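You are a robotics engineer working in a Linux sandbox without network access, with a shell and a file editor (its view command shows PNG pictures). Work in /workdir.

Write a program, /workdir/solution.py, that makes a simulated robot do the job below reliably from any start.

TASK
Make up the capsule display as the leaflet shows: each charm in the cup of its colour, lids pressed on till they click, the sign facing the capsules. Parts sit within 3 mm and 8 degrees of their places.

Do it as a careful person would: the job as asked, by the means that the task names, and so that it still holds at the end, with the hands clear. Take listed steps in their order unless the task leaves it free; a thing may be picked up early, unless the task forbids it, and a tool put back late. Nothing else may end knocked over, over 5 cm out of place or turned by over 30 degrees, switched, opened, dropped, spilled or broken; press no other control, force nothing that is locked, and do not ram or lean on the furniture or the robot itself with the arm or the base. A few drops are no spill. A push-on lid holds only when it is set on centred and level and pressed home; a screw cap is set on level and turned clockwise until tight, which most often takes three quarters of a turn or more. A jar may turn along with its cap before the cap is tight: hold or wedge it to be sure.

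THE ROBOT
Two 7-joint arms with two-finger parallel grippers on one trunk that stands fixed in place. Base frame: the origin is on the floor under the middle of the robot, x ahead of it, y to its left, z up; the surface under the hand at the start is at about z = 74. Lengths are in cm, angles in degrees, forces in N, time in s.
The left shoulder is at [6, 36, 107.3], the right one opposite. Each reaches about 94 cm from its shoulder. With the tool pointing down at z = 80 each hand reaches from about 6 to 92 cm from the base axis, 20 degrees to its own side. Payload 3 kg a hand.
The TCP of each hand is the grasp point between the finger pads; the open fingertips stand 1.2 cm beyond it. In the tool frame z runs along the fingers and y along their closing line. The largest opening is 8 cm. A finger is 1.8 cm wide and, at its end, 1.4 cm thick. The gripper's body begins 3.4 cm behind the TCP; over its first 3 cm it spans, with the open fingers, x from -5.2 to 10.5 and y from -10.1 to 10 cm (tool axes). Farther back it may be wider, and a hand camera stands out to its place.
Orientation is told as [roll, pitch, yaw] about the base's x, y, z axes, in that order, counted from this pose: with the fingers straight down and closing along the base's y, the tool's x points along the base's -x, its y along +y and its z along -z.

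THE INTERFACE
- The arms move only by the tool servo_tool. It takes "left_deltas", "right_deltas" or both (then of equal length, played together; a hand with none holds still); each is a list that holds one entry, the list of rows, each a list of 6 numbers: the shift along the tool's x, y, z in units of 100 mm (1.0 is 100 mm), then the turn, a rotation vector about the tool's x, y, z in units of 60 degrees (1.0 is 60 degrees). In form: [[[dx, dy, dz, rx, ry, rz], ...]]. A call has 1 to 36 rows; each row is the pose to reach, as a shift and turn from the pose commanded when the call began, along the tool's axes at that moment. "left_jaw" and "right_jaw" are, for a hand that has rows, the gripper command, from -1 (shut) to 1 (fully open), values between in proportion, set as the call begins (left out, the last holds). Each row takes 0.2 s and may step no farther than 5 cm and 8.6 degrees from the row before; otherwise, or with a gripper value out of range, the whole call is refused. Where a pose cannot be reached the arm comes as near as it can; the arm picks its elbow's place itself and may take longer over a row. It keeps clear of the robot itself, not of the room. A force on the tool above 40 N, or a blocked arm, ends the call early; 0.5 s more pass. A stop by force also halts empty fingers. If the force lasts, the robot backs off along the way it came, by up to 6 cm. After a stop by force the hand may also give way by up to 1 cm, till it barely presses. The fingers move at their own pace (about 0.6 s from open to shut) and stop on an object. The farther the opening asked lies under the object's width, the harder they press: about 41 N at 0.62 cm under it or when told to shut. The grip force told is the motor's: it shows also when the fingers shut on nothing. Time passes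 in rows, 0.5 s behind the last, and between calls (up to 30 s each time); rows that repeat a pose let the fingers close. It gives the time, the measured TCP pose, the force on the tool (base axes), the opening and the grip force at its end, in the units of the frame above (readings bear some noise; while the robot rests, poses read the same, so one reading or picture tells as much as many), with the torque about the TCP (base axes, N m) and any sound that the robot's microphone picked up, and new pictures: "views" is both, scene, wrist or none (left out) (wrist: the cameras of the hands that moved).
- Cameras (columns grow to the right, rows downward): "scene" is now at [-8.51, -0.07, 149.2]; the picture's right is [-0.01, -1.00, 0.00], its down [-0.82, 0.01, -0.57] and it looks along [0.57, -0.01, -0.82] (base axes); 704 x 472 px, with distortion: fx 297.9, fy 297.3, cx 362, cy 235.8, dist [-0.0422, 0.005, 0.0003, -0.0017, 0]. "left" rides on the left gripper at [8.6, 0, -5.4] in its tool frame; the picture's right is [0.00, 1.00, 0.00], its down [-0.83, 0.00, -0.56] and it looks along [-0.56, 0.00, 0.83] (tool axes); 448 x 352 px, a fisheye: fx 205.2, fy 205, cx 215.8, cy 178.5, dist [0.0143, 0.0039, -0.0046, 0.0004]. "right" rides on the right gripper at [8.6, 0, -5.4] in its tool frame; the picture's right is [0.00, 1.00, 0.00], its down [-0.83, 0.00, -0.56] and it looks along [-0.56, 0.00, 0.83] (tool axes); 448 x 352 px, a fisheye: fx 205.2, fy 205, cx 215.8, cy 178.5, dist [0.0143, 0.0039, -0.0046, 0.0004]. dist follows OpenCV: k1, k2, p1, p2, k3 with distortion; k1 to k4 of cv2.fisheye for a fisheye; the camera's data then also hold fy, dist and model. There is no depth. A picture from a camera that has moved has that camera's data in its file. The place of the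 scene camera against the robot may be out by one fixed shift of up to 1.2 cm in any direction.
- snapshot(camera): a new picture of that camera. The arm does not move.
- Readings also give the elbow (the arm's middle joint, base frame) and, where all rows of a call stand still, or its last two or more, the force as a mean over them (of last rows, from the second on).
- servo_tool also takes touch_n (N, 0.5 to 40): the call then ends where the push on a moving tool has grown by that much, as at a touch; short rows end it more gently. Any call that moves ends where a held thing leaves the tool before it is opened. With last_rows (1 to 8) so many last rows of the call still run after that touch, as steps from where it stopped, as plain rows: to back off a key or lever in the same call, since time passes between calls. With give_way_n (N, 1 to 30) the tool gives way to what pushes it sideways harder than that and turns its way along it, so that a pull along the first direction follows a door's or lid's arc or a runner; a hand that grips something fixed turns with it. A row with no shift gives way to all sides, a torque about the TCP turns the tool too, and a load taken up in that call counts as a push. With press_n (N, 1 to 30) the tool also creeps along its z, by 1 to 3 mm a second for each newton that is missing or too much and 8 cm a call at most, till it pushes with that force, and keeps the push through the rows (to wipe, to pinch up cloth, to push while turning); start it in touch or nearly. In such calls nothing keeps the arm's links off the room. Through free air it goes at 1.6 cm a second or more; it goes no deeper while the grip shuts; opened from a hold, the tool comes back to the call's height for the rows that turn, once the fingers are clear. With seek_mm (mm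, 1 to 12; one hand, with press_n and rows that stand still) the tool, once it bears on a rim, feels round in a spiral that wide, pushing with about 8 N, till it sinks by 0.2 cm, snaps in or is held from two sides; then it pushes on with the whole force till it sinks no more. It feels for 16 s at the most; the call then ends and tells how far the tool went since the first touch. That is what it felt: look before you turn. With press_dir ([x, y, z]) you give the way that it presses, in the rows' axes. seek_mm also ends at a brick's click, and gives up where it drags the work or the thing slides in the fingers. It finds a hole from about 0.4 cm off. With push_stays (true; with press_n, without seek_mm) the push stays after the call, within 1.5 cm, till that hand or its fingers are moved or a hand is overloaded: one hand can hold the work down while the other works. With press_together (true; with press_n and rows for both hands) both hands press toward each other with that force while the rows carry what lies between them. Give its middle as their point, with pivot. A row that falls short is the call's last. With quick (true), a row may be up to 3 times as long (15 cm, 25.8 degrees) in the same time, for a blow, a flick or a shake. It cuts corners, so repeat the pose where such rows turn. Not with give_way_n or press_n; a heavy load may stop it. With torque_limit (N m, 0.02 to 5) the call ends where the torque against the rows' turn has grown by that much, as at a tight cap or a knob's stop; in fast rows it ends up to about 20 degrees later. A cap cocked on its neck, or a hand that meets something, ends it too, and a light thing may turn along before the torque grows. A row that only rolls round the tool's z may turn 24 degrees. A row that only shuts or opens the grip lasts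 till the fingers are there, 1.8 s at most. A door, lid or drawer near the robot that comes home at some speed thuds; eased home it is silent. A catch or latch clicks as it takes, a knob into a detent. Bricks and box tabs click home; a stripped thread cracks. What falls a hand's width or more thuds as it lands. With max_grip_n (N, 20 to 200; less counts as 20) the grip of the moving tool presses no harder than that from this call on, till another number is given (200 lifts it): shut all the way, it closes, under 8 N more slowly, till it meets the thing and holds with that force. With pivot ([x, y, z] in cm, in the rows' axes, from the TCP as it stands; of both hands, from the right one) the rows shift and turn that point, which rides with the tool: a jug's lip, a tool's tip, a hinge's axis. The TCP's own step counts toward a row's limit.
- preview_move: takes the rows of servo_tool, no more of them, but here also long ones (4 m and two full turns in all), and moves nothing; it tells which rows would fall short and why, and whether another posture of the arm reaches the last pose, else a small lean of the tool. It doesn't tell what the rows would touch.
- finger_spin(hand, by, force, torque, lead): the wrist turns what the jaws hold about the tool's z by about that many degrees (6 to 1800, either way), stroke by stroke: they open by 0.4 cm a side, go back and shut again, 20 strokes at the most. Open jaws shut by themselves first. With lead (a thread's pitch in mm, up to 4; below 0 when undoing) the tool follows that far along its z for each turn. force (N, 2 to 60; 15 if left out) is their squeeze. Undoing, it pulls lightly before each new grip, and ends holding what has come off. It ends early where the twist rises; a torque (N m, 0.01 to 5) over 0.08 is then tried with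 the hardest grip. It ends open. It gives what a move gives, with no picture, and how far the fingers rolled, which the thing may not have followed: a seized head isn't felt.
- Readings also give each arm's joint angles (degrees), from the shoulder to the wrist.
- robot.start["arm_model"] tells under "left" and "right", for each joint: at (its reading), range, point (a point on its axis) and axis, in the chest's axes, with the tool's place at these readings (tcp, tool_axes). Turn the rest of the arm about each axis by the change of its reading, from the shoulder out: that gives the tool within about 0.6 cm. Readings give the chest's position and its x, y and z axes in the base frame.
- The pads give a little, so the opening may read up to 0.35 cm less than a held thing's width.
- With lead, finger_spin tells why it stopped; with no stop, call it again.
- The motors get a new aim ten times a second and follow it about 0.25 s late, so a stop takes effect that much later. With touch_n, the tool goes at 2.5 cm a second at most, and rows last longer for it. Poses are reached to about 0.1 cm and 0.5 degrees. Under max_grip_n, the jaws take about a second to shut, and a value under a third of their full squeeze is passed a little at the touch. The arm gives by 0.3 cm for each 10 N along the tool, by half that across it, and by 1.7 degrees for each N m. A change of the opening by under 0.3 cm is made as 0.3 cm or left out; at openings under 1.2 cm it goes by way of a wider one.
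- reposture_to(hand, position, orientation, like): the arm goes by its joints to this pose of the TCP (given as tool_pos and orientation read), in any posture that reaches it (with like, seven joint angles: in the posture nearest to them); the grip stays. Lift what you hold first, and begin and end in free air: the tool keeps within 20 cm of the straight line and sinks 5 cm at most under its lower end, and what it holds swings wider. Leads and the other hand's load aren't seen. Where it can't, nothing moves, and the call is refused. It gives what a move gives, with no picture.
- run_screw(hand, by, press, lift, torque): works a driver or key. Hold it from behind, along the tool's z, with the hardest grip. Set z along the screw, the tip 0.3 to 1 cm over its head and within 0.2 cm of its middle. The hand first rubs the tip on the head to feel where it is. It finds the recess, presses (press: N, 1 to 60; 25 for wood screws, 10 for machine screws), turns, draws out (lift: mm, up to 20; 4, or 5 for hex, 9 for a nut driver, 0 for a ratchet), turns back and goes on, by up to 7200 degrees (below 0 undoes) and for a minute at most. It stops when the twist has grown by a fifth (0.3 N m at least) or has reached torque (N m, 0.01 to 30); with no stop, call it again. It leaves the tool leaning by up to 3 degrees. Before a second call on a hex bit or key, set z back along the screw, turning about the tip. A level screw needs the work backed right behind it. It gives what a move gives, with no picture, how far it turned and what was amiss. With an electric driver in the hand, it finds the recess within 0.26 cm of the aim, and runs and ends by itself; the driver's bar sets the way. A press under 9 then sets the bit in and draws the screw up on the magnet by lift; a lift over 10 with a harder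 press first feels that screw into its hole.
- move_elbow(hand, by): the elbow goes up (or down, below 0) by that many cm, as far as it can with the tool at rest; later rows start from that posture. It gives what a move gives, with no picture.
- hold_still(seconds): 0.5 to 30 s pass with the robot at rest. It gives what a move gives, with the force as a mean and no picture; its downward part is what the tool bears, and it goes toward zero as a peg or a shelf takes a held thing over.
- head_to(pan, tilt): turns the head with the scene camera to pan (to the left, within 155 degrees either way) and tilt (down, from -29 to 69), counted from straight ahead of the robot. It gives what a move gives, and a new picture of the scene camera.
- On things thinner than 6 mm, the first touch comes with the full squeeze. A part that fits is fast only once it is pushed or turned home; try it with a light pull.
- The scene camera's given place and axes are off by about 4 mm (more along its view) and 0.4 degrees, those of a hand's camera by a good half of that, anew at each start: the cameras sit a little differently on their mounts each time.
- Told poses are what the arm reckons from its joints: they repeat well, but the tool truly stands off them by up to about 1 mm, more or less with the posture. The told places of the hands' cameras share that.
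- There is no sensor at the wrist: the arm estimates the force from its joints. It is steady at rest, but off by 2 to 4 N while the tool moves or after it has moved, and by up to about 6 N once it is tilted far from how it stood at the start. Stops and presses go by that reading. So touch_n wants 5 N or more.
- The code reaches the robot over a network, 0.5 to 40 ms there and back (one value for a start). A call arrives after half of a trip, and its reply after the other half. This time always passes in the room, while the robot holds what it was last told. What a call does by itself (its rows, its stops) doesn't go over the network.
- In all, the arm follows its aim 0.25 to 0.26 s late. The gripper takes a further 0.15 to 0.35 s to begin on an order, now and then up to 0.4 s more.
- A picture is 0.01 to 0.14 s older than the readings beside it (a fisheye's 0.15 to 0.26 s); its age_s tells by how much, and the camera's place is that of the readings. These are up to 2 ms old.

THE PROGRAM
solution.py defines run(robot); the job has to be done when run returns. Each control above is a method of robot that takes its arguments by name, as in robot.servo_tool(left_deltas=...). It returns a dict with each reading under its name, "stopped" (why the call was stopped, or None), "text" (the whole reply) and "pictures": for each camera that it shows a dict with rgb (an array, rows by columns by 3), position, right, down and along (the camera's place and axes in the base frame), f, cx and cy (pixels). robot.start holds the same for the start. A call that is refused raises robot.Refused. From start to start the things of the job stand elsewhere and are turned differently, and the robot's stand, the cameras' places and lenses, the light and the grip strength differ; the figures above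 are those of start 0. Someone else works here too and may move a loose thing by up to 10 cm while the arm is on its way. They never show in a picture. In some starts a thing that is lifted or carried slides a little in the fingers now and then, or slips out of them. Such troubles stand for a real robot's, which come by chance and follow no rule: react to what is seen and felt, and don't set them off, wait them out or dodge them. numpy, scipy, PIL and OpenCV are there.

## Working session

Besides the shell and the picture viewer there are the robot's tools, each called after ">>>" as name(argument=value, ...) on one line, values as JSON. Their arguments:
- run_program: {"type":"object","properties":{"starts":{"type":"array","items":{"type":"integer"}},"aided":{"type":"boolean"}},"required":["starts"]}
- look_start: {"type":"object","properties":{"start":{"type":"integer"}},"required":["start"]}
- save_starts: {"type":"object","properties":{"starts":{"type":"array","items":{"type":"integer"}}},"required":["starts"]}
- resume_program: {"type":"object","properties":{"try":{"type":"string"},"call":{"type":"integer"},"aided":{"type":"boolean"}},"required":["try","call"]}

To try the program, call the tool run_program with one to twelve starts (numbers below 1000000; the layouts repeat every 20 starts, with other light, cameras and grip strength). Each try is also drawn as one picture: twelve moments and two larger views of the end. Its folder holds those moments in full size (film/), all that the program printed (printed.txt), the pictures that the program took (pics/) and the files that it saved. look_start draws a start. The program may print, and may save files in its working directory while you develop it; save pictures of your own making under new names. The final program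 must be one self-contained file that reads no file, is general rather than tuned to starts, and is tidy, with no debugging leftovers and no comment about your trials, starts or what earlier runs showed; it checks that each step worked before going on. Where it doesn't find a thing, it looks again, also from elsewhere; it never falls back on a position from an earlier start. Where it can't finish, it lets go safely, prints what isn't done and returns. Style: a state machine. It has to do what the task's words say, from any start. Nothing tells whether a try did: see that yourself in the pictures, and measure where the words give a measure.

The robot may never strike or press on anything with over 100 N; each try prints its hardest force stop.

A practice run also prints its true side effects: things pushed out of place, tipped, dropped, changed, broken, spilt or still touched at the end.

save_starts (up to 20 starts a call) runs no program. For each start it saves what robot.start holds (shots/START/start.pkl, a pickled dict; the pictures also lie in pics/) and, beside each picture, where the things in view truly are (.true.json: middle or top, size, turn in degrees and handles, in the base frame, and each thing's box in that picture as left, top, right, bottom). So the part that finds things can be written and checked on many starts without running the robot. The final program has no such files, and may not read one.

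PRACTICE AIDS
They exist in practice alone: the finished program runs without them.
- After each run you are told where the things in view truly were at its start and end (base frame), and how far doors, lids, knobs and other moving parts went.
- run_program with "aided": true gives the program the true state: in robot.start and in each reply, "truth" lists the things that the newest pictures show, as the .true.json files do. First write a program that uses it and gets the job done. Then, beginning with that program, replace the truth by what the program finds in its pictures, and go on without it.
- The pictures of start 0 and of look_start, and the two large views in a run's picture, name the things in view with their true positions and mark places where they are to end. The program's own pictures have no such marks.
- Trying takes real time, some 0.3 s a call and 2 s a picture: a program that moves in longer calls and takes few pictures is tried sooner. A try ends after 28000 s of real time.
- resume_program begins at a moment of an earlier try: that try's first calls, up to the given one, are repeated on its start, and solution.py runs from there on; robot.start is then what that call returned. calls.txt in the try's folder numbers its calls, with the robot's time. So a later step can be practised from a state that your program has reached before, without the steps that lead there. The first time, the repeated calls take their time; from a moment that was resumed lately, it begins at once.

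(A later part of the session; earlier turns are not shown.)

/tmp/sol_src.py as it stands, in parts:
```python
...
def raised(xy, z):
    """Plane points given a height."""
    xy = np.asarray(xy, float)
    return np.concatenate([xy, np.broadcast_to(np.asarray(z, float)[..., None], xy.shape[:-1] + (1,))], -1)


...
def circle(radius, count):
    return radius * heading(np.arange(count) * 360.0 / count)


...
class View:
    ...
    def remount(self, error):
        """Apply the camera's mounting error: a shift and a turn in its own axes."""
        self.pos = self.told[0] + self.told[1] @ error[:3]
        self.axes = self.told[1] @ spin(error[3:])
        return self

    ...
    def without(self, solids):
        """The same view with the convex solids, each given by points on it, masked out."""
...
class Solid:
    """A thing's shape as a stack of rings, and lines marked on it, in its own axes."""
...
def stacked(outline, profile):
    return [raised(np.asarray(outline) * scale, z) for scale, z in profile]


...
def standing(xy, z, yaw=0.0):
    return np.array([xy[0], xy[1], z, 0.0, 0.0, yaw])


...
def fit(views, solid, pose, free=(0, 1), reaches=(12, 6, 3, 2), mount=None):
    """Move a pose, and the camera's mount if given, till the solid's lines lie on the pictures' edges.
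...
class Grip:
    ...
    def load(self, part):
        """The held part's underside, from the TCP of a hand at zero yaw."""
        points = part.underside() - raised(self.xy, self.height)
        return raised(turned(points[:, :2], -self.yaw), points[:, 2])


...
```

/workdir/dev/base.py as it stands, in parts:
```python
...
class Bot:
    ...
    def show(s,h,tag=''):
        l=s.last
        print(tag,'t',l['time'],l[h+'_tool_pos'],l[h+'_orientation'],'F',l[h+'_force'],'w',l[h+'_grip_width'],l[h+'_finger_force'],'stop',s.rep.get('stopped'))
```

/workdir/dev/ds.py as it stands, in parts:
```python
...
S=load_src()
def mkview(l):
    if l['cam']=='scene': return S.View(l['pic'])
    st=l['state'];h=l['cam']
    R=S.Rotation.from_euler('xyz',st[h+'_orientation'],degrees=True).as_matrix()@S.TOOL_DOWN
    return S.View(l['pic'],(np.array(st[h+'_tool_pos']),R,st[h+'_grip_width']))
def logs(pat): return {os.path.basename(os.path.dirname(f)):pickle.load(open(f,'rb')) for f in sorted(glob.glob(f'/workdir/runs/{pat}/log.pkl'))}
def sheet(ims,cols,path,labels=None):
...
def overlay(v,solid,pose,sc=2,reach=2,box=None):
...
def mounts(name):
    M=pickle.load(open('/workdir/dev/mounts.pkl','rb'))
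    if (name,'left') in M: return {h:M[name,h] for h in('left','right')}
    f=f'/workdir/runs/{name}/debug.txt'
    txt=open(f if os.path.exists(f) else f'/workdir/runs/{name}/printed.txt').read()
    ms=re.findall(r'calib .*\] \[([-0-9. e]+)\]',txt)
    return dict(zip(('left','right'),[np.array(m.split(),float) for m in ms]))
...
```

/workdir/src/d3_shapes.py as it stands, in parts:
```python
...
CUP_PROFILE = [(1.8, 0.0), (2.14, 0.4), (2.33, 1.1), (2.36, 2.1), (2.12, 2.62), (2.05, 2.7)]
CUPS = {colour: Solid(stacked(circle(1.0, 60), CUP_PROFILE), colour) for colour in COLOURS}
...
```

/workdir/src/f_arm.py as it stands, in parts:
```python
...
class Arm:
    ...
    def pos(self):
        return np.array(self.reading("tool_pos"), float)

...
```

```bash
cd /workdir && grep -A32 "locate ('lid', 'green')" runs/014_start0/debug.txt | head -42 | cut -c1-200; echo; grep -A60 "locate ('lid', 'blue')" runs/014_start2/debug.txt | head -40| cut -c1-200; echo;  grep -A60 "locate ('lid', 'blue')" runs/014_start7/debug.txt | head -40| cut -c1-200
cat > dev/calls.py <<'E'
import pickle,sys,numpy as np
name,a,b=sys.argv[1],int(sys.argv[2]),int(sys.argv[3])
st,C=pickle.load(open(f'/workdir/runs/{name}/calls.pkl','rb'))
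for k in range(a,min(b,len(C))):
    n,kw,r=C[k]
    if n=='snapshot': print(k,'snap',kw['camera']); continue
    h='left' if 'left_deltas' in kw or kw.get('hand')=='left' else 'right'
    o={x:y for x,y in kw.items() if 'deltas' not in x}
    print(k,n[:5],h[0],len(kw.get(h+'_deltas',[[]])[0]),o,r.get(h+'_tool_pos'),r.get(h+'_orientation'),'w',r.get(h+'_grip_width'),'F',r.get(h+'_force'),'J',np.round(r.get(h+'_joint angles',[])).astype(int).tolist() if 'j' in sys.argv[4:] else '',(r.get('stopped') or '')[:70],r.get('heard',''))
    if 't' in sys.argv[4:]: print('    ',r['text'][:400].replace('\n',' | '))
E
python dev/calls.py 014_start0 296 312 j
```

```text
-- locate ('lid', 'green') call 302 pic 89 t 577.5
    measure lid [21.75 31.63 74.    0.    0.    0.  ] None
    SETBACK 1 locate
-- locate ('lid', 'green') call 304 pic 90 t 584.9
    measure lid [20.75 33.19 74.    0.    0.    0.  ] None
    SETBACK 2 locate
-- locate ('lid', 'green') call 306 pic 91 t 587.1
    RAISED the arm fell short
-- recover ('lid', 'green') call 307 pic 91 t 590.0
    RAISED the arm fell short
-- recover ('lid', 'green') call 308 pic 91 t 590.7
    RAISED the arm fell short
-- recover ('lid', 'green') call 309 pic 91 t 591.4
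    RAISED the arm fell short
-- recover ('lid', 'green') call 310 pic 91 t 592.1
    RAISED the arm fell short
-- recover ('lid', 'green') call 311 pic 91 t 592.8
    RAISED the arm fell short
-- recover ('lid', 'green') call 312 pic 91 t 593.5
    RAISED the arm fell short
-- recover ('lid', 'green') call 313 pic 91 t 594.2
    RAISED the arm fell short
-- recover ('lid', 'green') call 314 pic 91 t 594.9
    RAISED the arm fell short
-- recover ('lid', 'green') call 315 pic 91 t 595.6
    RAISED the arm fell short
-- recover ('lid', 'green') call 316 pic 91 t 596.3
    RAISED the arm fell short
-- recover ('lid', 'green') call 317 pic 91 t 597.0
    RAISED the arm fell short
-- recover ('lid', 'green') call 318 pic 91 t 597.7
    RAISED the arm fell short
-- recover ('lid', 'green') call 319 pic 91 t 598.4
    RAISED the arm fell short
-- recover ('lid', 'green') call 320 pic 91 t 599.1
    RAISED the arm fell short
-- recover ('lid', 'green') call 321 pic 91 t 599.8
    RAISED the arm fell short
-- recover ('lid', 'green') call 322 pic 91 t 600.5

-- locate ('lid', 'blue') call 261 pic 79 t 495.2
    measure lid [ 41.66 -17.84  74.     0.     0.     0.  ] upright
-- plan ('lid', 'blue') call 263 pic 80 t 498.9
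    move upright left Grip(yaw=300, xy=(0, 0), height=1.45, width=4.7, force=30.0, penalty=0.0, pitch=0.0, play=1.5) -60.0 2.0 -57.9 2.0 None
-- approach ('lid', 'blue') call 263 pic 80 t 498.9
    measure lid [ 41.7  -17.81  74.     0.     0.     0.  ] upright
    bare [-0.06 -0.09]
-- take ('lid', 'blue') call 267 pic 82 t 503.3
    gripped [-0.02 -0.01  0.04] 4.34 26.0
-- carry ('lid', 'blue') call 272 pic 83 t 511.4
    carried 80.25 4.09
-- press_lid ('lid', 'blue') call 273 pic 83 t 518.8
    block [-0.07  0.76  0.    0.    0.    0.16] 0.11
    RAISED the block has moved
-- recover ('lid', 'blue') call 274 pic 84 t 518.8
    SETBACK 2 find_block
-- find_block ('lid', 'blue') call 275 pic 84 t 520.2
    block [-0.2   0.22  0.    0.    0.    0.52] 1.0
-- carry ('lid', 'blue') call 279 pic 86 t 525.1
    carried 84.11 4.09
-- press_lid ('lid', 'blue') call 280 pic 86 t 528.1
    block [ 0.02 -0.09  0.    0.    0.   -0.08] 1.0
    lid down [ 0.05 -0.06  1.56] True [-0.1, -0.3, 0.8]
    press 10.0 [ 0.12 -0.23  1.33] [0.5, -4.5, 7.2] 4.38 
    press 24.0 [ 0.2  -0.33  1.21] [-5.2, -1.7, 24.8] 4.38 
    press 30.0 [ 0.23 -0.35  1.22] [-4.5, -1.2, 28.2] 4.38 
-- check_lid ('lid', 'blue') call 288 pic 87 t 541.2
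    block [ 0.01  0.01  0.    0.    0.   -0.06] 1.0
    lid on 
    SETBACK 3 search
-- search ('lid', 'blue') call 290 pic 88 t 543.8
-- finish ('lid', 'blue') call 313 pic 98 t 598.3

-- locate ('lid', 'blue') call 249 pic 72 t 533.4
    measure lid [ 58.17 -35.23  74.     0.     0.     0.  ] upright
-- plan ('lid', 'blue') call 251 pic 73 t 537.3
    move upright right Grip(yaw=310, xy=(0, 0), height=1.45, width=4.7, force=30.0, penalty=0.0, pitch=0.0, play=1.5) -50.0 2.0 -59.94 2.0 None
-- approach ('lid', 'blue') call 251 pic 73 t 537.3
    measure lid [ 58.22 -35.23  74.     0.     0.     0.  ] upright
    bare [-0.05 -0.07]
-- take ('lid', 'blue') call 255 pic 75 t 546.0
    gripped [ 0.11 -0.01  0.06] 4.23 25.7
-- carry ('lid', 'blue') call 260 pic 76 t 553.9
    carried 80.25 4.59
-- press_lid ('lid', 'blue') call 261 pic 76 t 560.3
    block [ 0.02 -1.36  0.    0.    0.   -0.11] 0.96
    lid down [ 0.03 -0.01  0.5 ] True [-1.6, 1.0, 0.5]
    press 10.0 [0.05 0.01 0.46] [-3.4, 1.1, 8.0] 4.62 
    press 24.0 [0.13 0.02 0.35] [-6.6, -0.9, 24.2] 4.62 
    RAISED stopped in row 4 (right hand): the force on the tool passed its limit at 40 N (the readings are from after the stop); the commanded pose is now the measured one
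-- recover ('lid', 'blue') call 267 pic 77 t 567.1
    SETBACK 2 carry
-- carry ('lid', 'blue') call 268 pic 77 t 568.5
    carried 80.25 4.62
-- press_lid ('lid', 'blue') call 269 pic 77 t 570.2
    block [ 0.01 -0.06  0.    0.    0.   -0.04] 0.95
    lid down [0.01 0.1  0.32] True [1.1, -0.2, 1.0]
    press 10.0 [0.05 0.1  0.28] [1.2, 2.1, 9.9] 4.62 
    press 24.0 [0.11 0.13 0.26] [-3.0, -1.4, 23.2] 4.62 
    press 30.0 [0.14 0.17 0.24] [-6.2, -2.5, 29.8] 4.62 
-- check_lid ('lid', 'blue') call 277 pic 78 t 582.2
    block [0.01 1.49 0.   0.   0.   0.03] 1.0
    lid on 
    SETBACK 3 search
-- search ('lid', 'blue') call 279 pic 79 t 584.4
-- finish ('lid', 'blue') call 301 pic 89 t 635.1
296 servo l 5 {'left_jaw': 0.4099999999999999} [51.35, 11.65, 78.79] [0.2, -0.6, -60.3] w 5.65 F [-0.8, 1.1, 0.1] J [-20, 36, 43, 130, -50, 31, 2]  
297 servo l 5 {} [51.27, 11.71, 81.93] [0.2, -0.2, -60.3] w 5.65 F [-1.1, 0.8, -1.5] J [-23, 32, 48, 132, -45, 34, -1]  
298 servo l 8 {'left_jaw': 1.0} [55.04, 5.1, 83.03] [0.2, -0.2, -60.3] w 7.99 F [-1.6, 1.3, 0.2] J [-14, 38, 46, 118, -43, 41, 0]  
299 snap left
300 servo l 22 {'left_jaw': 1.0} [37.84, 53.02, 103.89] [-0.2, -0.2, 0.2] w 7.99 F [-0.2, 2.0, -0.6] J [-59, -36, 30, 154, 20, 60, -44]  
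301 repos l 0 {'hand': 'left', 'position': [38.0, 53.0, 104.0], 'orientation': [0.0, 0.0, 0.0], 'like': [-28.0, -32.0, 0.0, 154.0, 0.0, 58.0, -28.0]} [38.02, 52.95, 104.07] [0.0, 0.1, -0.1] w 7.99 F [-2.8, 0.0, -1.0] J [-28, -31, 0, 154, 0, 57, -28]  
302 servo r 34 {'right_jaw': 1.0} [29.31, 31.56, 85.5] [0.0, 0.1, 0.1] w 7.96 F [-0.1, 0.2, 1.2] J [43, 51, 36, 84, -34, 56, 88]  
303 snap right
304 servo r 7 {'right_jaw': 1.0} [29.48, 35.49, 85.56] [0.0, 0.1, 0.1] w 7.96 F [-0.9, -1.2, -0.8] J [49, 58, 35, 70, -33, 62, 86]  
305 snap right
306 servo r 10 {'right_jaw': 1.0} [28.48, 37.53, 85.55] [-0.2, 0.1, -25.3] w 7.96 F [-0.6, -1.1, 1.1] J [43, 71, 57, 61, -56, 73, 118]  
307 servo r 4 {} [28.49, 37.55, 85.66] [-0.2, 0.1, -25.3] w 7.96 F [-0.6, -0.4, 1.3] J [43, 71, 57, 61, -56, 73, 118]  
308 servo r 4 {} [28.49, 37.55, 85.65] [-0.2, 0.1, -25.3] w 7.96 F [-0.6, -0.5, 1.2] J [43, 71, 57, 61, -56, 73, 118]  
309 servo r 4 {} [28.49, 37.55, 85.65] [-0.2, 0.1, -25.3] w 7.96 F [-0.5, -0.5, 1.2] J [43, 71, 57, 61, -56, 73, 118]  
310 servo r 4 {} [28.49, 37.55, 85.65] [-0.2, 0.1, -25.3] w 7.96 F [-0.5, -0.5, 1.2] J [43, 71, 57, 61, -56, 73, 118]  
311 servo r 4 {} [28.49, 37.55, 85.65] [-0.2, 0.1, -25.3] w 7.96 F [-0.6, -0.4, 1.2] J [43, 71, 57, 61, -56, 73, 118]  
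```

```bash
cd /workdir/dev && python calls.py 014_start0 306 307 t | cut -c1-700; cat > show.py <<'E'
from ds import *
# usage: show.py scale cols name:k name:k ...
sc,cols=float(sys.argv[1]),int(sys.argv[2]); ims=[];lab=[]; C={}
for a in sys.argv[3:]:
    n,ks=a.split(':')
    if n not in C: C[n]=pickle.load(open(f'/workdir/runs/{n}/log.pkl','rb'))
    for k in ks.split(','):
        l=C[n][int(k)]; ims.append(cv2.resize(l['pic']['rgb'],None,fx=sc,fy=sc,interpolation=cv2.INTER_CUBIC)); lab.append(f"{n[4:]} {k} {l['tag']}")
sheet(ims,cols,'/workdir/v/a.png',lab)
E
python show.py 1.15 3 014_start7:75,76,78 014_start2:82,83,86
```

```text
306 servo r 10 {'right_jaw': 1.0} [28.48, 37.53, 85.55] [-0.2, 0.1, -25.3] w 7.96 F [-0.6, -1.1, 1.1] J   
     time: 590.0 | left_tool_pos: [38.02, 52.98, 104.05] | left_orientation: [0.0, 0.1, -0.1] | left_force: [-2.0, -0.1, -1.0] | left_torque: [0.02, -0.2, 0.03] | left_grip_width: 7.99 | left_finger_force: 0.0 | left_joint angles: [-28.1, -31.1, 0.2, 153.9, 0.0, 57.3, -28.1] | left_elbow: [-2.19, 31.59, 138.61] | right_tool_pos: [28.48, 37.53, 85.55] | right_orientation: [-0.2, 0.1, -25.3] | right_force: [-0.6, -1.1, 1.1] | r
```

View /workdir/v/a.png

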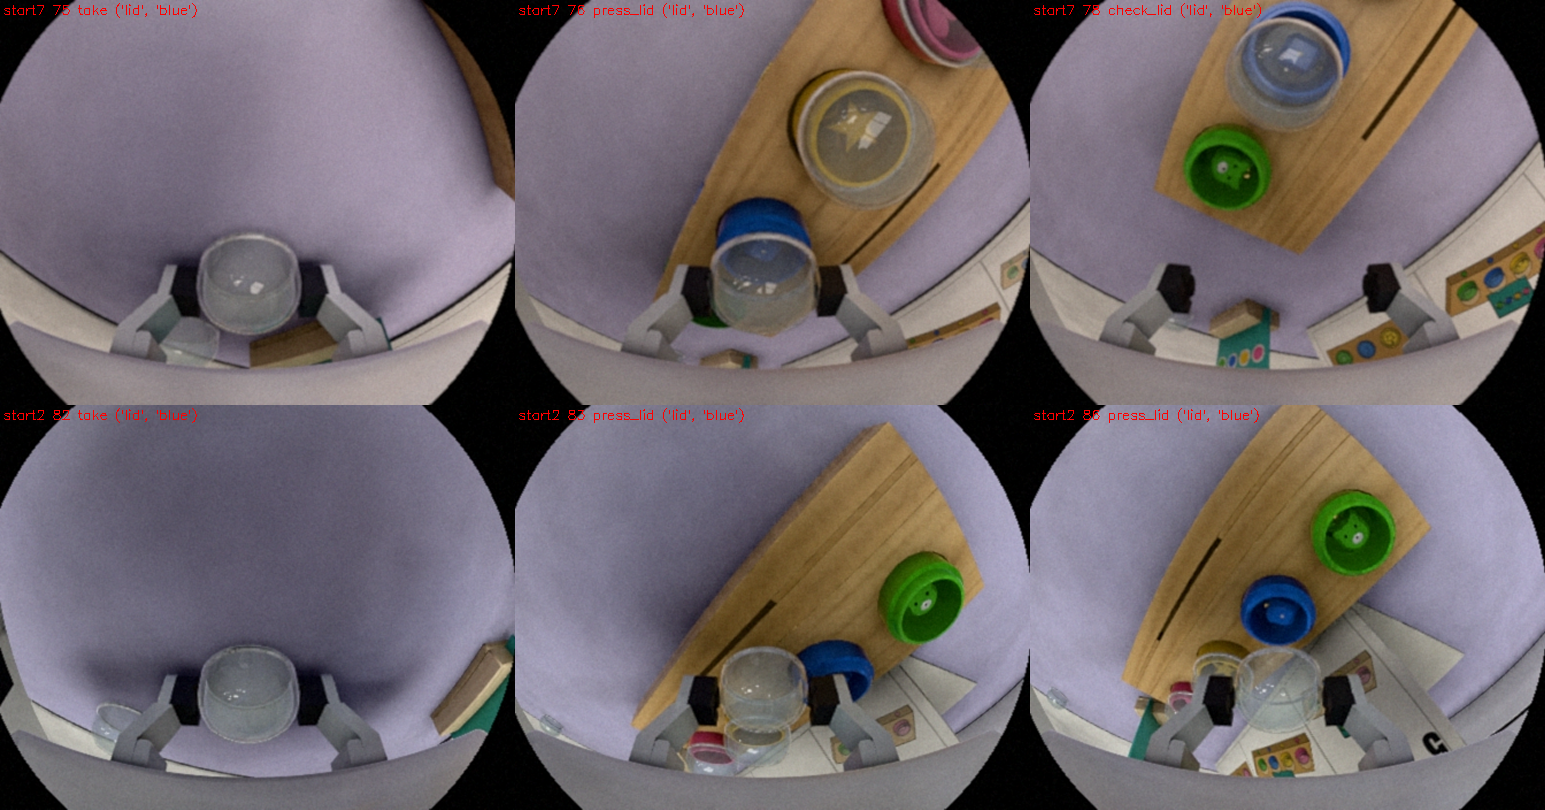

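```bash
cd /workdir/dev && cat > rows.py <<'E'
from ds import *
np.set_printoptions(precision=2,suppress=True,linewidth=200)
name,k=sys.argv[1],int(sys.argv[2])
st,C=pickle.load(open(f'/workdir/runs/{name}/calls.pkl','rb'))
n,kw,r=C[k]; h='left' if 'left_deltas' in kw else 'right'
p=[c[2] for c in C[:k] if h+'_tool_pos' in c[2]][-1]
R=S.Rotation.from_euler('xyz',p[h+'_orientation'],degrees=True).as_matrix()@S.TOOL_DOWN
print(np.array([np.array(p[h+'_tool_pos'])+R@np.array(d[:3])*10 for d in kw[h+'_deltas'][0]]).T)
print(r['text'][-500:])
last=None
for j,c in enumerate(C):
    for t in c[2].get('truth') or []:
        if 'block' in t['name'] and (t['centre'],t['yaw'])!=last: last=(t['centre'],t['yaw']); print(j,last)
E
python rows.py 014_start2 272;  python - <<'E'
import pickle
st,C=pickle.load(open('/workdir/runs/014_start0/calls.pkl','rb'))
print(C[306][2]['text'][-600:])
E
python calls.py 014_start2 266 274 j
```

```text
[[ 41.68  41.68  41.72  41.87  42.37  43.01  43.51  43.67  43.71  43.71  43.72  43.72  43.73  43.73  43.73  43.74  43.74  43.75  43.75  43.77  43.92  44.41  45.41  46.72  48.18  49.65  51.12  52.6
   54.07  55.54  57.01  57.01  57.01  57.01]
 [-17.82 -17.82 -16.34 -14.88 -13.49 -12.17 -10.78  -9.32  -7.84  -6.37  -4.89  -3.42  -1.94  -0.47   1.01   2.48   3.96   5.43   6.91   8.39   9.85  11.23  12.3   12.94  13.13  13.16  13.16  13.16
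   13.15  13.23  13.37  13.37  13.37  13.37]
 [ 76.19  76.19  76.19  76.18  76.18  76.18  76.31  76.47  76.63  76.79  76.95  77.12  77.28  77.44  77.6   77.76  77.92  78.08  78.25  78.41  78.57  78.73  78.9   79.07  79.25  80.    80.26  80.26
   80.27  80.28  80.29  80.29  80.29  80.29]]
8, 104.01]
right_orientation: [0.1, -0.1, 0.0]
right_force: [-0.7, 0.4, 0.0]
right_mean force: [-0.62, 0.41, -0.05]
right_torque: [-0.13, -0.2, -0.06]
right_grip_width: 7.94
right_finger_force: 0.1
right_joint angles: [-28.3, -31.3, 0.2, 154.1, 0.4, 57.1, -28.3]
right_elbow: [-2.19, -31.51, 138.61]
left joints allow a turn about the tool's z of: [210.0, -190.0]
chest position: [-0.02, 0.01, 107.29]
chest axes: [[1.0, 0.0, 0.0001], [0.0, 1.0, 0.0], [-0.0001, 0.0, 1.0]]
head pan, tilt: [4.9, 54.0]
0 ([55.2, 9.9, 75.2], 92.0)
272 ([58.9, 10.5, 75.2], 83.0)
8, 37.53, 85.55]
right_orientation: [-0.2, 0.1, -25.3]
right_force: [-0.6, -1.1, 1.1]
right_torque: [-0.04, 0.04, -0.26]
right_grip_width: 7.96
right_finger_force: 0.1
right_joint angles: [42.8, 71.4, 57.4, 61.0, -56.4, 73.1, 118.5]
right_elbow: [24.3, -9.59, 113.2]
right hand out of reach, approached as far as the arm can: row 7 (row 7: the arm would meet the other arm; short by 0.4 cm and 5.0 degrees)
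right joints allow a turn about the tool's z of: [0.0, -330.0]
chest position: [-0.01, 0.02, 107.29]
chest axes: [[1.0, 0.0, 0.0], [0.0, 1.0, 0.0], [0.0, 0.0, 1.0]]
head pan, tilt: [-0.5, 55.6]
266 snap left
267 servo l 4 {'left_jaw': 0.55} [41.65, -17.83, 79.33] [0.2, -0.3, -60.2] w 6.09 F [-1.5, -1.1, 1.7] J [33, 43, 25, 104, -28, 39, 14]  
268 servo l 1 {} [41.68, -17.83, 78.86] [0.2, -0.3, -60.2] w 6.09 F [-0.1, -0.8, 1.8] J [33, 44, 25, 103, -28, 39, 14]  
269 servo l 8 {'touch_n': 7.0} [41.68, -17.82, 75.48] [0.2, -0.3, -60.2] w 6.09 F [-1.2, -1.3, 0.1] J [35, 48, 23, 102, -29, 36, 14]  
270 servo l 8 {'max_grip_n': 30.0, 'left_jaw': -1.0} [41.68, -17.82, 75.49] [0.2, -0.3, -60.2] w 4.34 F [-1.2, -1.3, 0.1] J [35, 48, 23, 102, -29, 36, 14]  
271 snap left
272 servo l 34 {} [56.86, 13.39, 80.24] [0.1, -0.2, -58.1] w 4.09 F [-6.4, -0.8, 1.5] J [-2, 31, 24, 124, -25, 29, -17]  
273 snap left
```

```bash
cd /workdir/dev && cat > t_hand.py <<'E'
from ds import *
np.set_printoptions(precision=2,suppress=True,linewidth=200)
# in-hand pose of the held thing at each picture, relative to the first picture after the grip
for f in sorted(glob.glob(f'/workdir/runs/{sys.argv[1]}/log.pkl')):
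    name=f.split('/')[-2]; log=pickle.load(open(f,'rb')); ref=None
    for k,l in enumerate(log):
        if l['cam']=='scene' or not l['truth']: continue
        v=mkview(l); pos,R,w=v.tool
        if not l['tag'].split()[0] in ('take','seat_cup','drop_charm','press_lid','slot_sign','line_up'): continue
        kind=eval(l['tag'].split(' ',1)[1])[0]
        T=[t for t in l['truth'] if kind in t['name']]
        if not T: print(name,k,l['tag'],'no truth'); continue
        t=min(T,key=lambda t:np.linalg.norm(np.array(t['centre'])-pos)); d=(np.array(t['centre'])-pos)@R
        if l['tag'].startswith('take'): ref=d,w,t['tilt']; continue
        if np.abs(d-ref[0]).max()>0.16 or t['tilt']-ref[2]>3 or 'all' in sys.argv: print(name,k,l['tag'],'slid',d-ref[0],'tilt',t['tilt'],'w',ref[1],w)
E
python t_hand.py '014*'; grep -B6 -A3 "RAISED stopped in row [0-9]* (.* the held" runs 2>/dev/null ../runs/014_start[07]/debug.txt -h | cut -c1-170
```

```text
014_start0 20 seat_cup ('cup', 'yellow') slid [-0.03  0.03  0.73] tilt 0 w 4.63 3.96
014_start2 83 press_lid ('lid', 'blue') slid [-1.04 -0.04  1.05] tilt 1 w 4.34 4.09
014_start2 86 press_lid ('lid', 'blue') slid [-1.04 -0.05  1.07] tilt 1 w 4.34 4.09
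014_start7 77 press_lid ('lid', 'blue') slid [-0.13 -0.04 -0.16] tilt 9 w 4.23 4.62
-- take ('cup', 'pink') call 29 pic 12 t 77.3
    gripped [-0.01  0.02 -0.04] 4.63 17.5
-- carry ('cup', 'pink') call 34 pic 13 t 84.2
    carried 79.9 4.63
-- seat_cup ('cup', 'pink') call 35 pic 13 t 89.5
    block [0.07 0.06 0.   0.   0.   0.1 ] 0.98
    RAISED stopped in row 1 (left hand): the held thing left the tool; the commanded pose is now the measured one
-- recover ('cup', 'pink') call 37 pic 14 t 90.6
    SETBACK 2 check_cup
-- check_cup ('cup', 'pink') call 38 pic 14 t 91.9
--
-- take ('cup', 'yellow') call 47 pic 18 t 110.5
    gripped [-0.17 -0.04  0.01] 4.63 17.3
-- carry ('cup', 'yellow') call 52 pic 19 t 117.4
    carried 79.9 4.63
-- seat_cup ('cup', 'yellow') call 53 pic 19 t 122.0
    block [-0.03  0.01  0.    0.    0.   -0.38] 0.96
    RAISED stopped in row 4 (right hand): the held thing left the tool; the commanded pose is now the measured one
-- recover ('cup', 'yellow') call 56 pic 20 t 124.0
    SETBACK 2 carry
-- carry ('cup', 'yellow') call 57 pic 20 t 125.3
--
-- approach ('cup', 'yellow') call 44 pic 16 t 107.8
    measure cup [69.94 -9.85 74.    0.    0.    0.  ] upright
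    bare [ 0.23 -1.63]
-- take ('cup', 'yellow') call 48 pic 18 t 112.5
    gripped [ 0.12 -0.03  0.05] 4.51 17.0
-- carry ('cup', 'yellow') call 53 pic 19 t 119.8
    RAISED stopped in row 12 (right hand): the held thing left the tool; the commanded pose is now the measured one
-- recover ('cup', 'yellow') call 54 pic 19 t 123.6
    SETBACK 2 check_cup
-- check_cup ('cup', 'yellow') call 55 pic 19 t 124.9
```

```bash
cd /workdir/dev && python calls.py 014_start0 32 39; python calls.py 014_start0 50 64; python calls.py 014_start7 51 58;  python rows.py 014_start7 53 | head -8; python t_slip.py '014*'; python show.py 1.0 3 014_start0:18,19,20 014_start7:18,19,20
```

```text
32 servo l 8 {'max_grip_n': 20.0, 'left_jaw': -1.0} [31.17, 11.87, 76.66] [-0.1, 0.1, 50.0] w 4.63 F [-0.2, -1.5, 0.2] J   
33 snap left
34 servo l 24 {} [51.23, 25.4, 79.9] [-0.3, -0.2, 50.1] w 4.63 F [-2.2, -0.2, -1.9] J   
35 snap left
36 servo l 1 {} [51.28, 25.4, 79.64] [0.1, 0.1, 50.1] w 4.21 F [-0.8, 0.4, -1.3] J  stopped in row 1 (left hand): the held thing left the tool; the comman 
37 servo l 4 {} [51.21, 25.41, 82.59] [0.0, 0.0, 50.1] w 0.83 F [-1.6, -1.4, -1.9] J   
38 servo l 8 {'left_jaw': 1.0} [56.08, 31.24, 83.03] [0.0, 0.0, 50.1] w 7.99 F [-0.8, -0.1, -0.6] J   
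50 servo r 8 {'max_grip_n': 20.0, 'right_jaw': -1.0} [30.45, 19.35, 76.71] [0.0, 0.2, 59.9] w 4.63 F [-1.3, -0.1, 1.8] J   
51 snap right
52 servo r 20 {} [51.28, 18.54, 79.82] [0.1, 0.1, 60.1] w 4.63 F [-1.2, -1.3, -0.4] J   
53 snap right
54 servo r 1 {} [51.3, 18.56, 79.53] [0.1, 0.1, 59.6] w 4.63 F [-0.1, -1.3, 0.2] J   
55 servo r 6 {'touch_n': 6.0} [51.31, 18.61, 78.85] [0.1, 0.1, 59.6] w 4.0 F [-1.6, -0.4, 2.2] J  stopped in row 4 (right hand): the held thing left the tool; the comma 
56 servo r 4 {} [51.3, 18.57, 81.83] [0.1, 0.1, 59.6] w 3.96 F [-0.5, -0.9, 0.0] J   
57 servo r 6 {} [51.36, 18.6, 79.84] [0.1, 0.0, 60.1] w 3.96 F [-1.5, -1.3, -0.1] J   
58 snap right
59 servo r 1 {} [51.36, 18.57, 79.57] [0.1, 0.0, 59.6] w 3.96 F [-1.0, -2.0, 0.6] J   
60 servo r 6 {'touch_n': 6.0} [51.3, 18.55, 78.87] [0.1, 0.0, 59.6] w 3.96 F [-2.3, -2.4, 1.1] J  stopped in row 4 (right hand): the force on the tool changed by as muc 
61 servo r 5 {'right_jaw': 0.24} [51.3, 18.55, 78.87] [0.1, 0.0, 59.6] w 4.97 F [-2.3, -2.2, 0.6] J   
62 servo r 5 {} [51.28, 18.52, 82.88] [0.1, 0.0, 59.6] w 4.97 F [-1.0, -0.5, 0.3] J   
63 servo r 8 {'right_jaw': 1.0} [53.92, 25.52, 82.92] [0.1, 0.2, 69.7] w 7.96 F [-0.8, -1.1, 1.1] J   
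51 servo r 8 {'max_grip_n': 20.0, 'right_jaw': -1.0} [70.06, -9.88, 76.75] [-0.3, -0.1, 19.9] w 4.51 F [1.9, 0.1, 1.8] J   
52 snap right
53 servo r 14 {} [58.28, -5.78, 80.38] [-0.8, -0.2, 59.9] w 1.12 F [1.8, -1.0, 5.4] J  stopped in row 12 (right hand): the held thing left the tool; the comm 
54 servo r 4 {} [58.16, -5.7, 83.11] [-0.7, -0.1, 59.9] w 0.0 F [-0.7, 0.6, 1.4] J   
55 servo r 8 {'right_jaw': 1.0} [61.59, 1.06, 83.02] [-0.7, -0.2, 59.9] w 7.98 F [-0.2, 1.0, 1.9] J   
56 snap right
57 servo r 25 {'right_jaw': 1.0} [37.66, -52.87, 104.0] [-0.1, -0.4, 0.0] w 7.98 F [-0.6, 1.0, 0.9] J   
[[70.05 70.05 68.84 67.6  66.18 64.71 63.25 61.79 60.4  59.16 57.97 57.97 57.97 57.97]
 [-9.87 -9.87 -9.03 -8.28 -7.94 -7.86 -7.82 -7.64 -7.21 -6.44 -5.58 -5.58 -5.58 -5.58]
 [78.45 78.45 79.94 79.93 79.93 79.92 79.92 79.91 79.91 79.9  79.89 79.89 79.89 79.89]]
, -1.0, 5.4]
right_torque: [0.13, 0.04, -0.15]
right_grip_width: 1.12
right_finger_force: 0.5
right_joint angles: [3.8, 36.9, 26.1, 113.9, -28.6, 34.8, -10.8]
014_start0 36 seat_cup ('cup', 'pink') t 89.5 90.6 row 1 / 1 from [51.2 25.4 79.9] rows [51.3 25.5 79.6] [51.3 25.5 79.6] now [51.28, 25.4, 79.64] w 4.21 None
     -> {'name': 'capsule cup', 'centre': [51.2, 25.3, 76.7], 'size': [4.7, 4.7, 2.7], 'yaw': 178.0, 'tilt': 0, 'foot_top_z': [75.4, 78.1]}
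014_start0 55 seat_cup ('cup', 'yellow') t 122.7 124.0 row 4 / 6 from [51.3 18.6 79.5] rows [51.3 18.6 79.2] [51.3 18.6 78.2] now [51.31, 18.61, 78.85] w 4.0 None
     -> {'name': 'capsule cup', 'centre': [51.4, 18.7, 77.7], 'size': [4.7, 4.7, 2.7], 'yaw': 83.0, 'tilt': 0, 'foot_top_z': [76.4, 79.1]}
014_start2 162 take ('charm', 'blue') t 322.2 324.8 row 10 / 20 from [38.1  5.2 76. ] rows [42.8 10.9 77.6] [46.6 13.1 79.1] now [45.25, 12.78, 78.38] w 0.0 None
     -> {'name': 'dice charm', 'centre': [42.3, 10.0, 74.8], 'size': [1.7, 1.7, 1.7], 'yaw': 164.0, 'tilt': 0, 'foot_top_z': [74.0, 75.7]}
014_start7 53 take ('cup', 'yellow') t 119.8 123.6 row 12 / 14 from [70.1 -9.9 76.8] rows [60.4 -7.2 79.9] [58.  -5.6 79.9] now [58.28, -5.78, 80.38] w 1.12 None
     -> {'name': 'capsule cup', 'centre': [57.8, -5.7, 76.7], 'size': [4.7, 4.7, 2.7], 'yaw': 166.0, 'tilt': 0, 'foot_top_z': [75.4, 78.1]}
```

View /workdir/v/a.png

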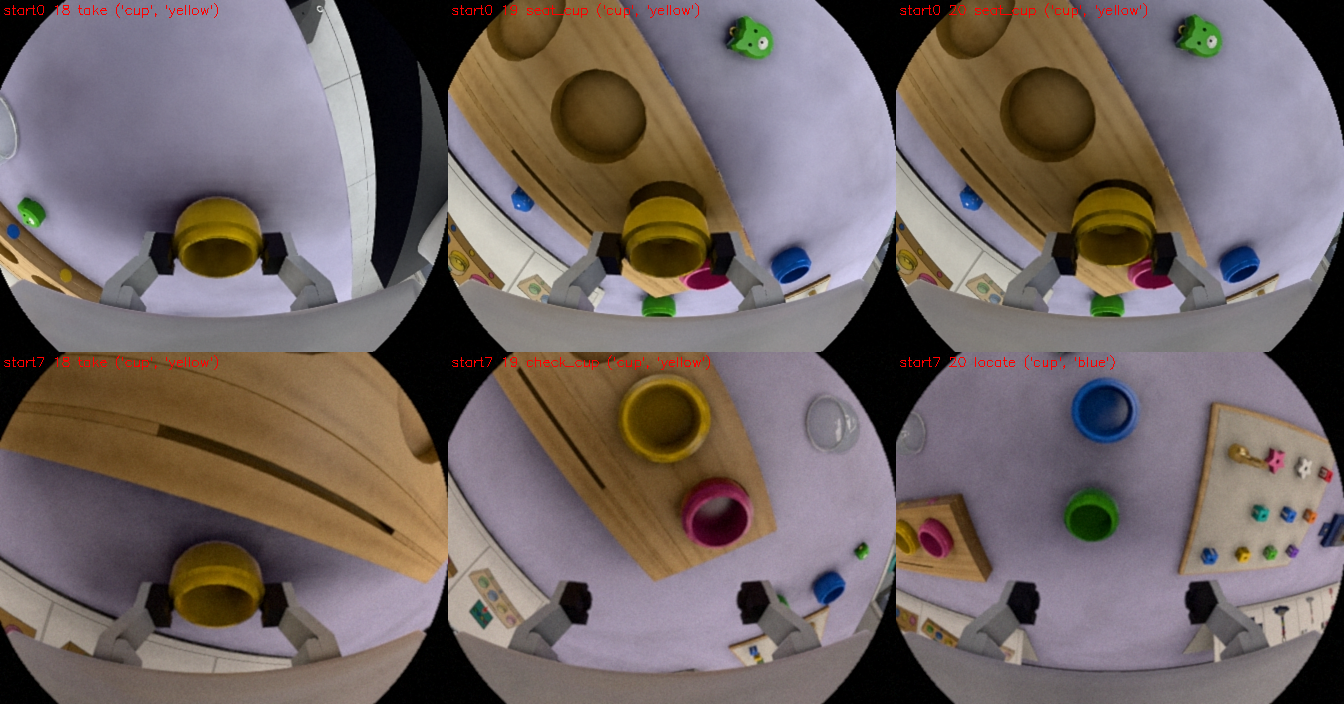

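```bash
cd /workdir/dev && cat > t_lu.py <<'E'
from ds import *
np.set_printoptions(precision=2,suppress=True,linewidth=200)
rng=np.random.default_rng(0); ims=[]
for name,log in logs(sys.argv[1]).items():
    M=mounts(name)
    for k,l in enumerate(log):
        if l['cam']=='scene' or not l['truth'] or l['tag'].split()[0] not in('drop_charm','press_lid'): continue
        kind,col=eval(l['tag'].split(' ',1)[1]); v=mkview(l).remount(M[l['cam']]); pos,R,w=v.tool
        t=min([t for t in l['truth'] if 'cup' in t['name']],key=lambda t:np.linalg.norm(np.array(t['centre'][:2])-pos[:2]))
        if np.linalg.norm(np.array(t['centre'][:2])-pos[:2])>2: continue
        r,h,g=(1.3,1.3,1.9) if kind=='charm' else (2.4,2.6,1.45)
        held=np.vstack([S.raised(pos[:2]+S.circle(r,12),pos[2]-g+z) for z in (0,h)])
        c=v.without([held]); out=[]
        start=S.standing(np.array(t['centre'][:2])+rng.normal(0,.2,2),75.4)
        for solid in (S.CUPS[col],S.Solid(S.stacked(S.circle(1.,60),S.CUP_PROFILE[2:]),col)):
            p,q=S.fit([c],solid,start,(0,1),(8,4,2)); out+=[(S.raised(p[:2]-t['centre'][:2],0)@R)[:2],round(q,2)]
        print(name[4:],k,kind,col,*out)
        ims.append(overlay(c,S.CUPS[col],S.standing(t['centre'],75.4),2,2,60))
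sheet(ims[:24],6,'../v/a.png')
E
python t_lu.py '014*'
```

```text
start0 42 charm pink [-0.1   0.05] 0.67 [0.11 0.05] 0.97
start0 49 charm yellow [-0.04 -0.02] 0.56 [-0.03 -0.02] 0.79
start0 59 charm blue [-0.17 -0.02] 0.79 [ 0.04 -0.04] 0.83
start0 69 charm green [-0.09  0.04] 0.79 [-0.28  0.04] 0.64
start0 75 lid pink [-0.3  -0.05] 0.46 [-0.09 -0.03] 0.82
start0 81 lid yellow [-0.34  0.18] 0.48 [0.03 0.02] 0.74
start0 87 lid blue [-0.15 -0.08] 0.54 [ 0.09 -0.03] 0.79
start2 37 charm pink [-0.23 -0.02] 0.7 [ 0.   -0.02] 0.91
start2 43 charm yellow [-0.48  0.21] 0.48 [-0.12  0.19] 0.52
start2 55 charm blue [-0.16  0.11] 0.79 [0.07 0.07] 0.89
start2 61 charm green [-0.23  0.05] 0.64 [-0.01  0.05] 0.91
start2 68 lid pink [-0.29 -0.  ] 0.52 [-0.03 -0.01] 0.83
start2 77 lid yellow [-0.66  0.44] 0.63 [-0.28  0.26] 0.41
start2 86 lid blue [-0.15  0.1 ] 0.79 [-0.04  0.1 ] 0.88
start7 36 charm pink [-0.27 -0.01] 0.76 [-0.07  0.  ] 0.97
start7 43 charm yellow [-0.5   0.11] 0.64 [-0.24  0.08] 0.56
start7 50 charm blue [-0.14  0.12] 0.71 [0.06 0.12] 0.83
start7 58 charm green [-0.11 -0.08] 0.53 [ 0.1  -0.08] 0.74
start7 64 lid pink [-0.25  0.02] 0.64 [0.   0.11] 1.0
start7 70 lid yellow [-0.61  0.44] 0.5 [-0.07  0.04] 0.5
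start7 76 lid blue [-0.03  0.03] 0.74 [ 0.21 -0.04] 0.83
start7 77 lid blue [-0.04  0.04] 0.64 [0.09 0.04] 0.65
```

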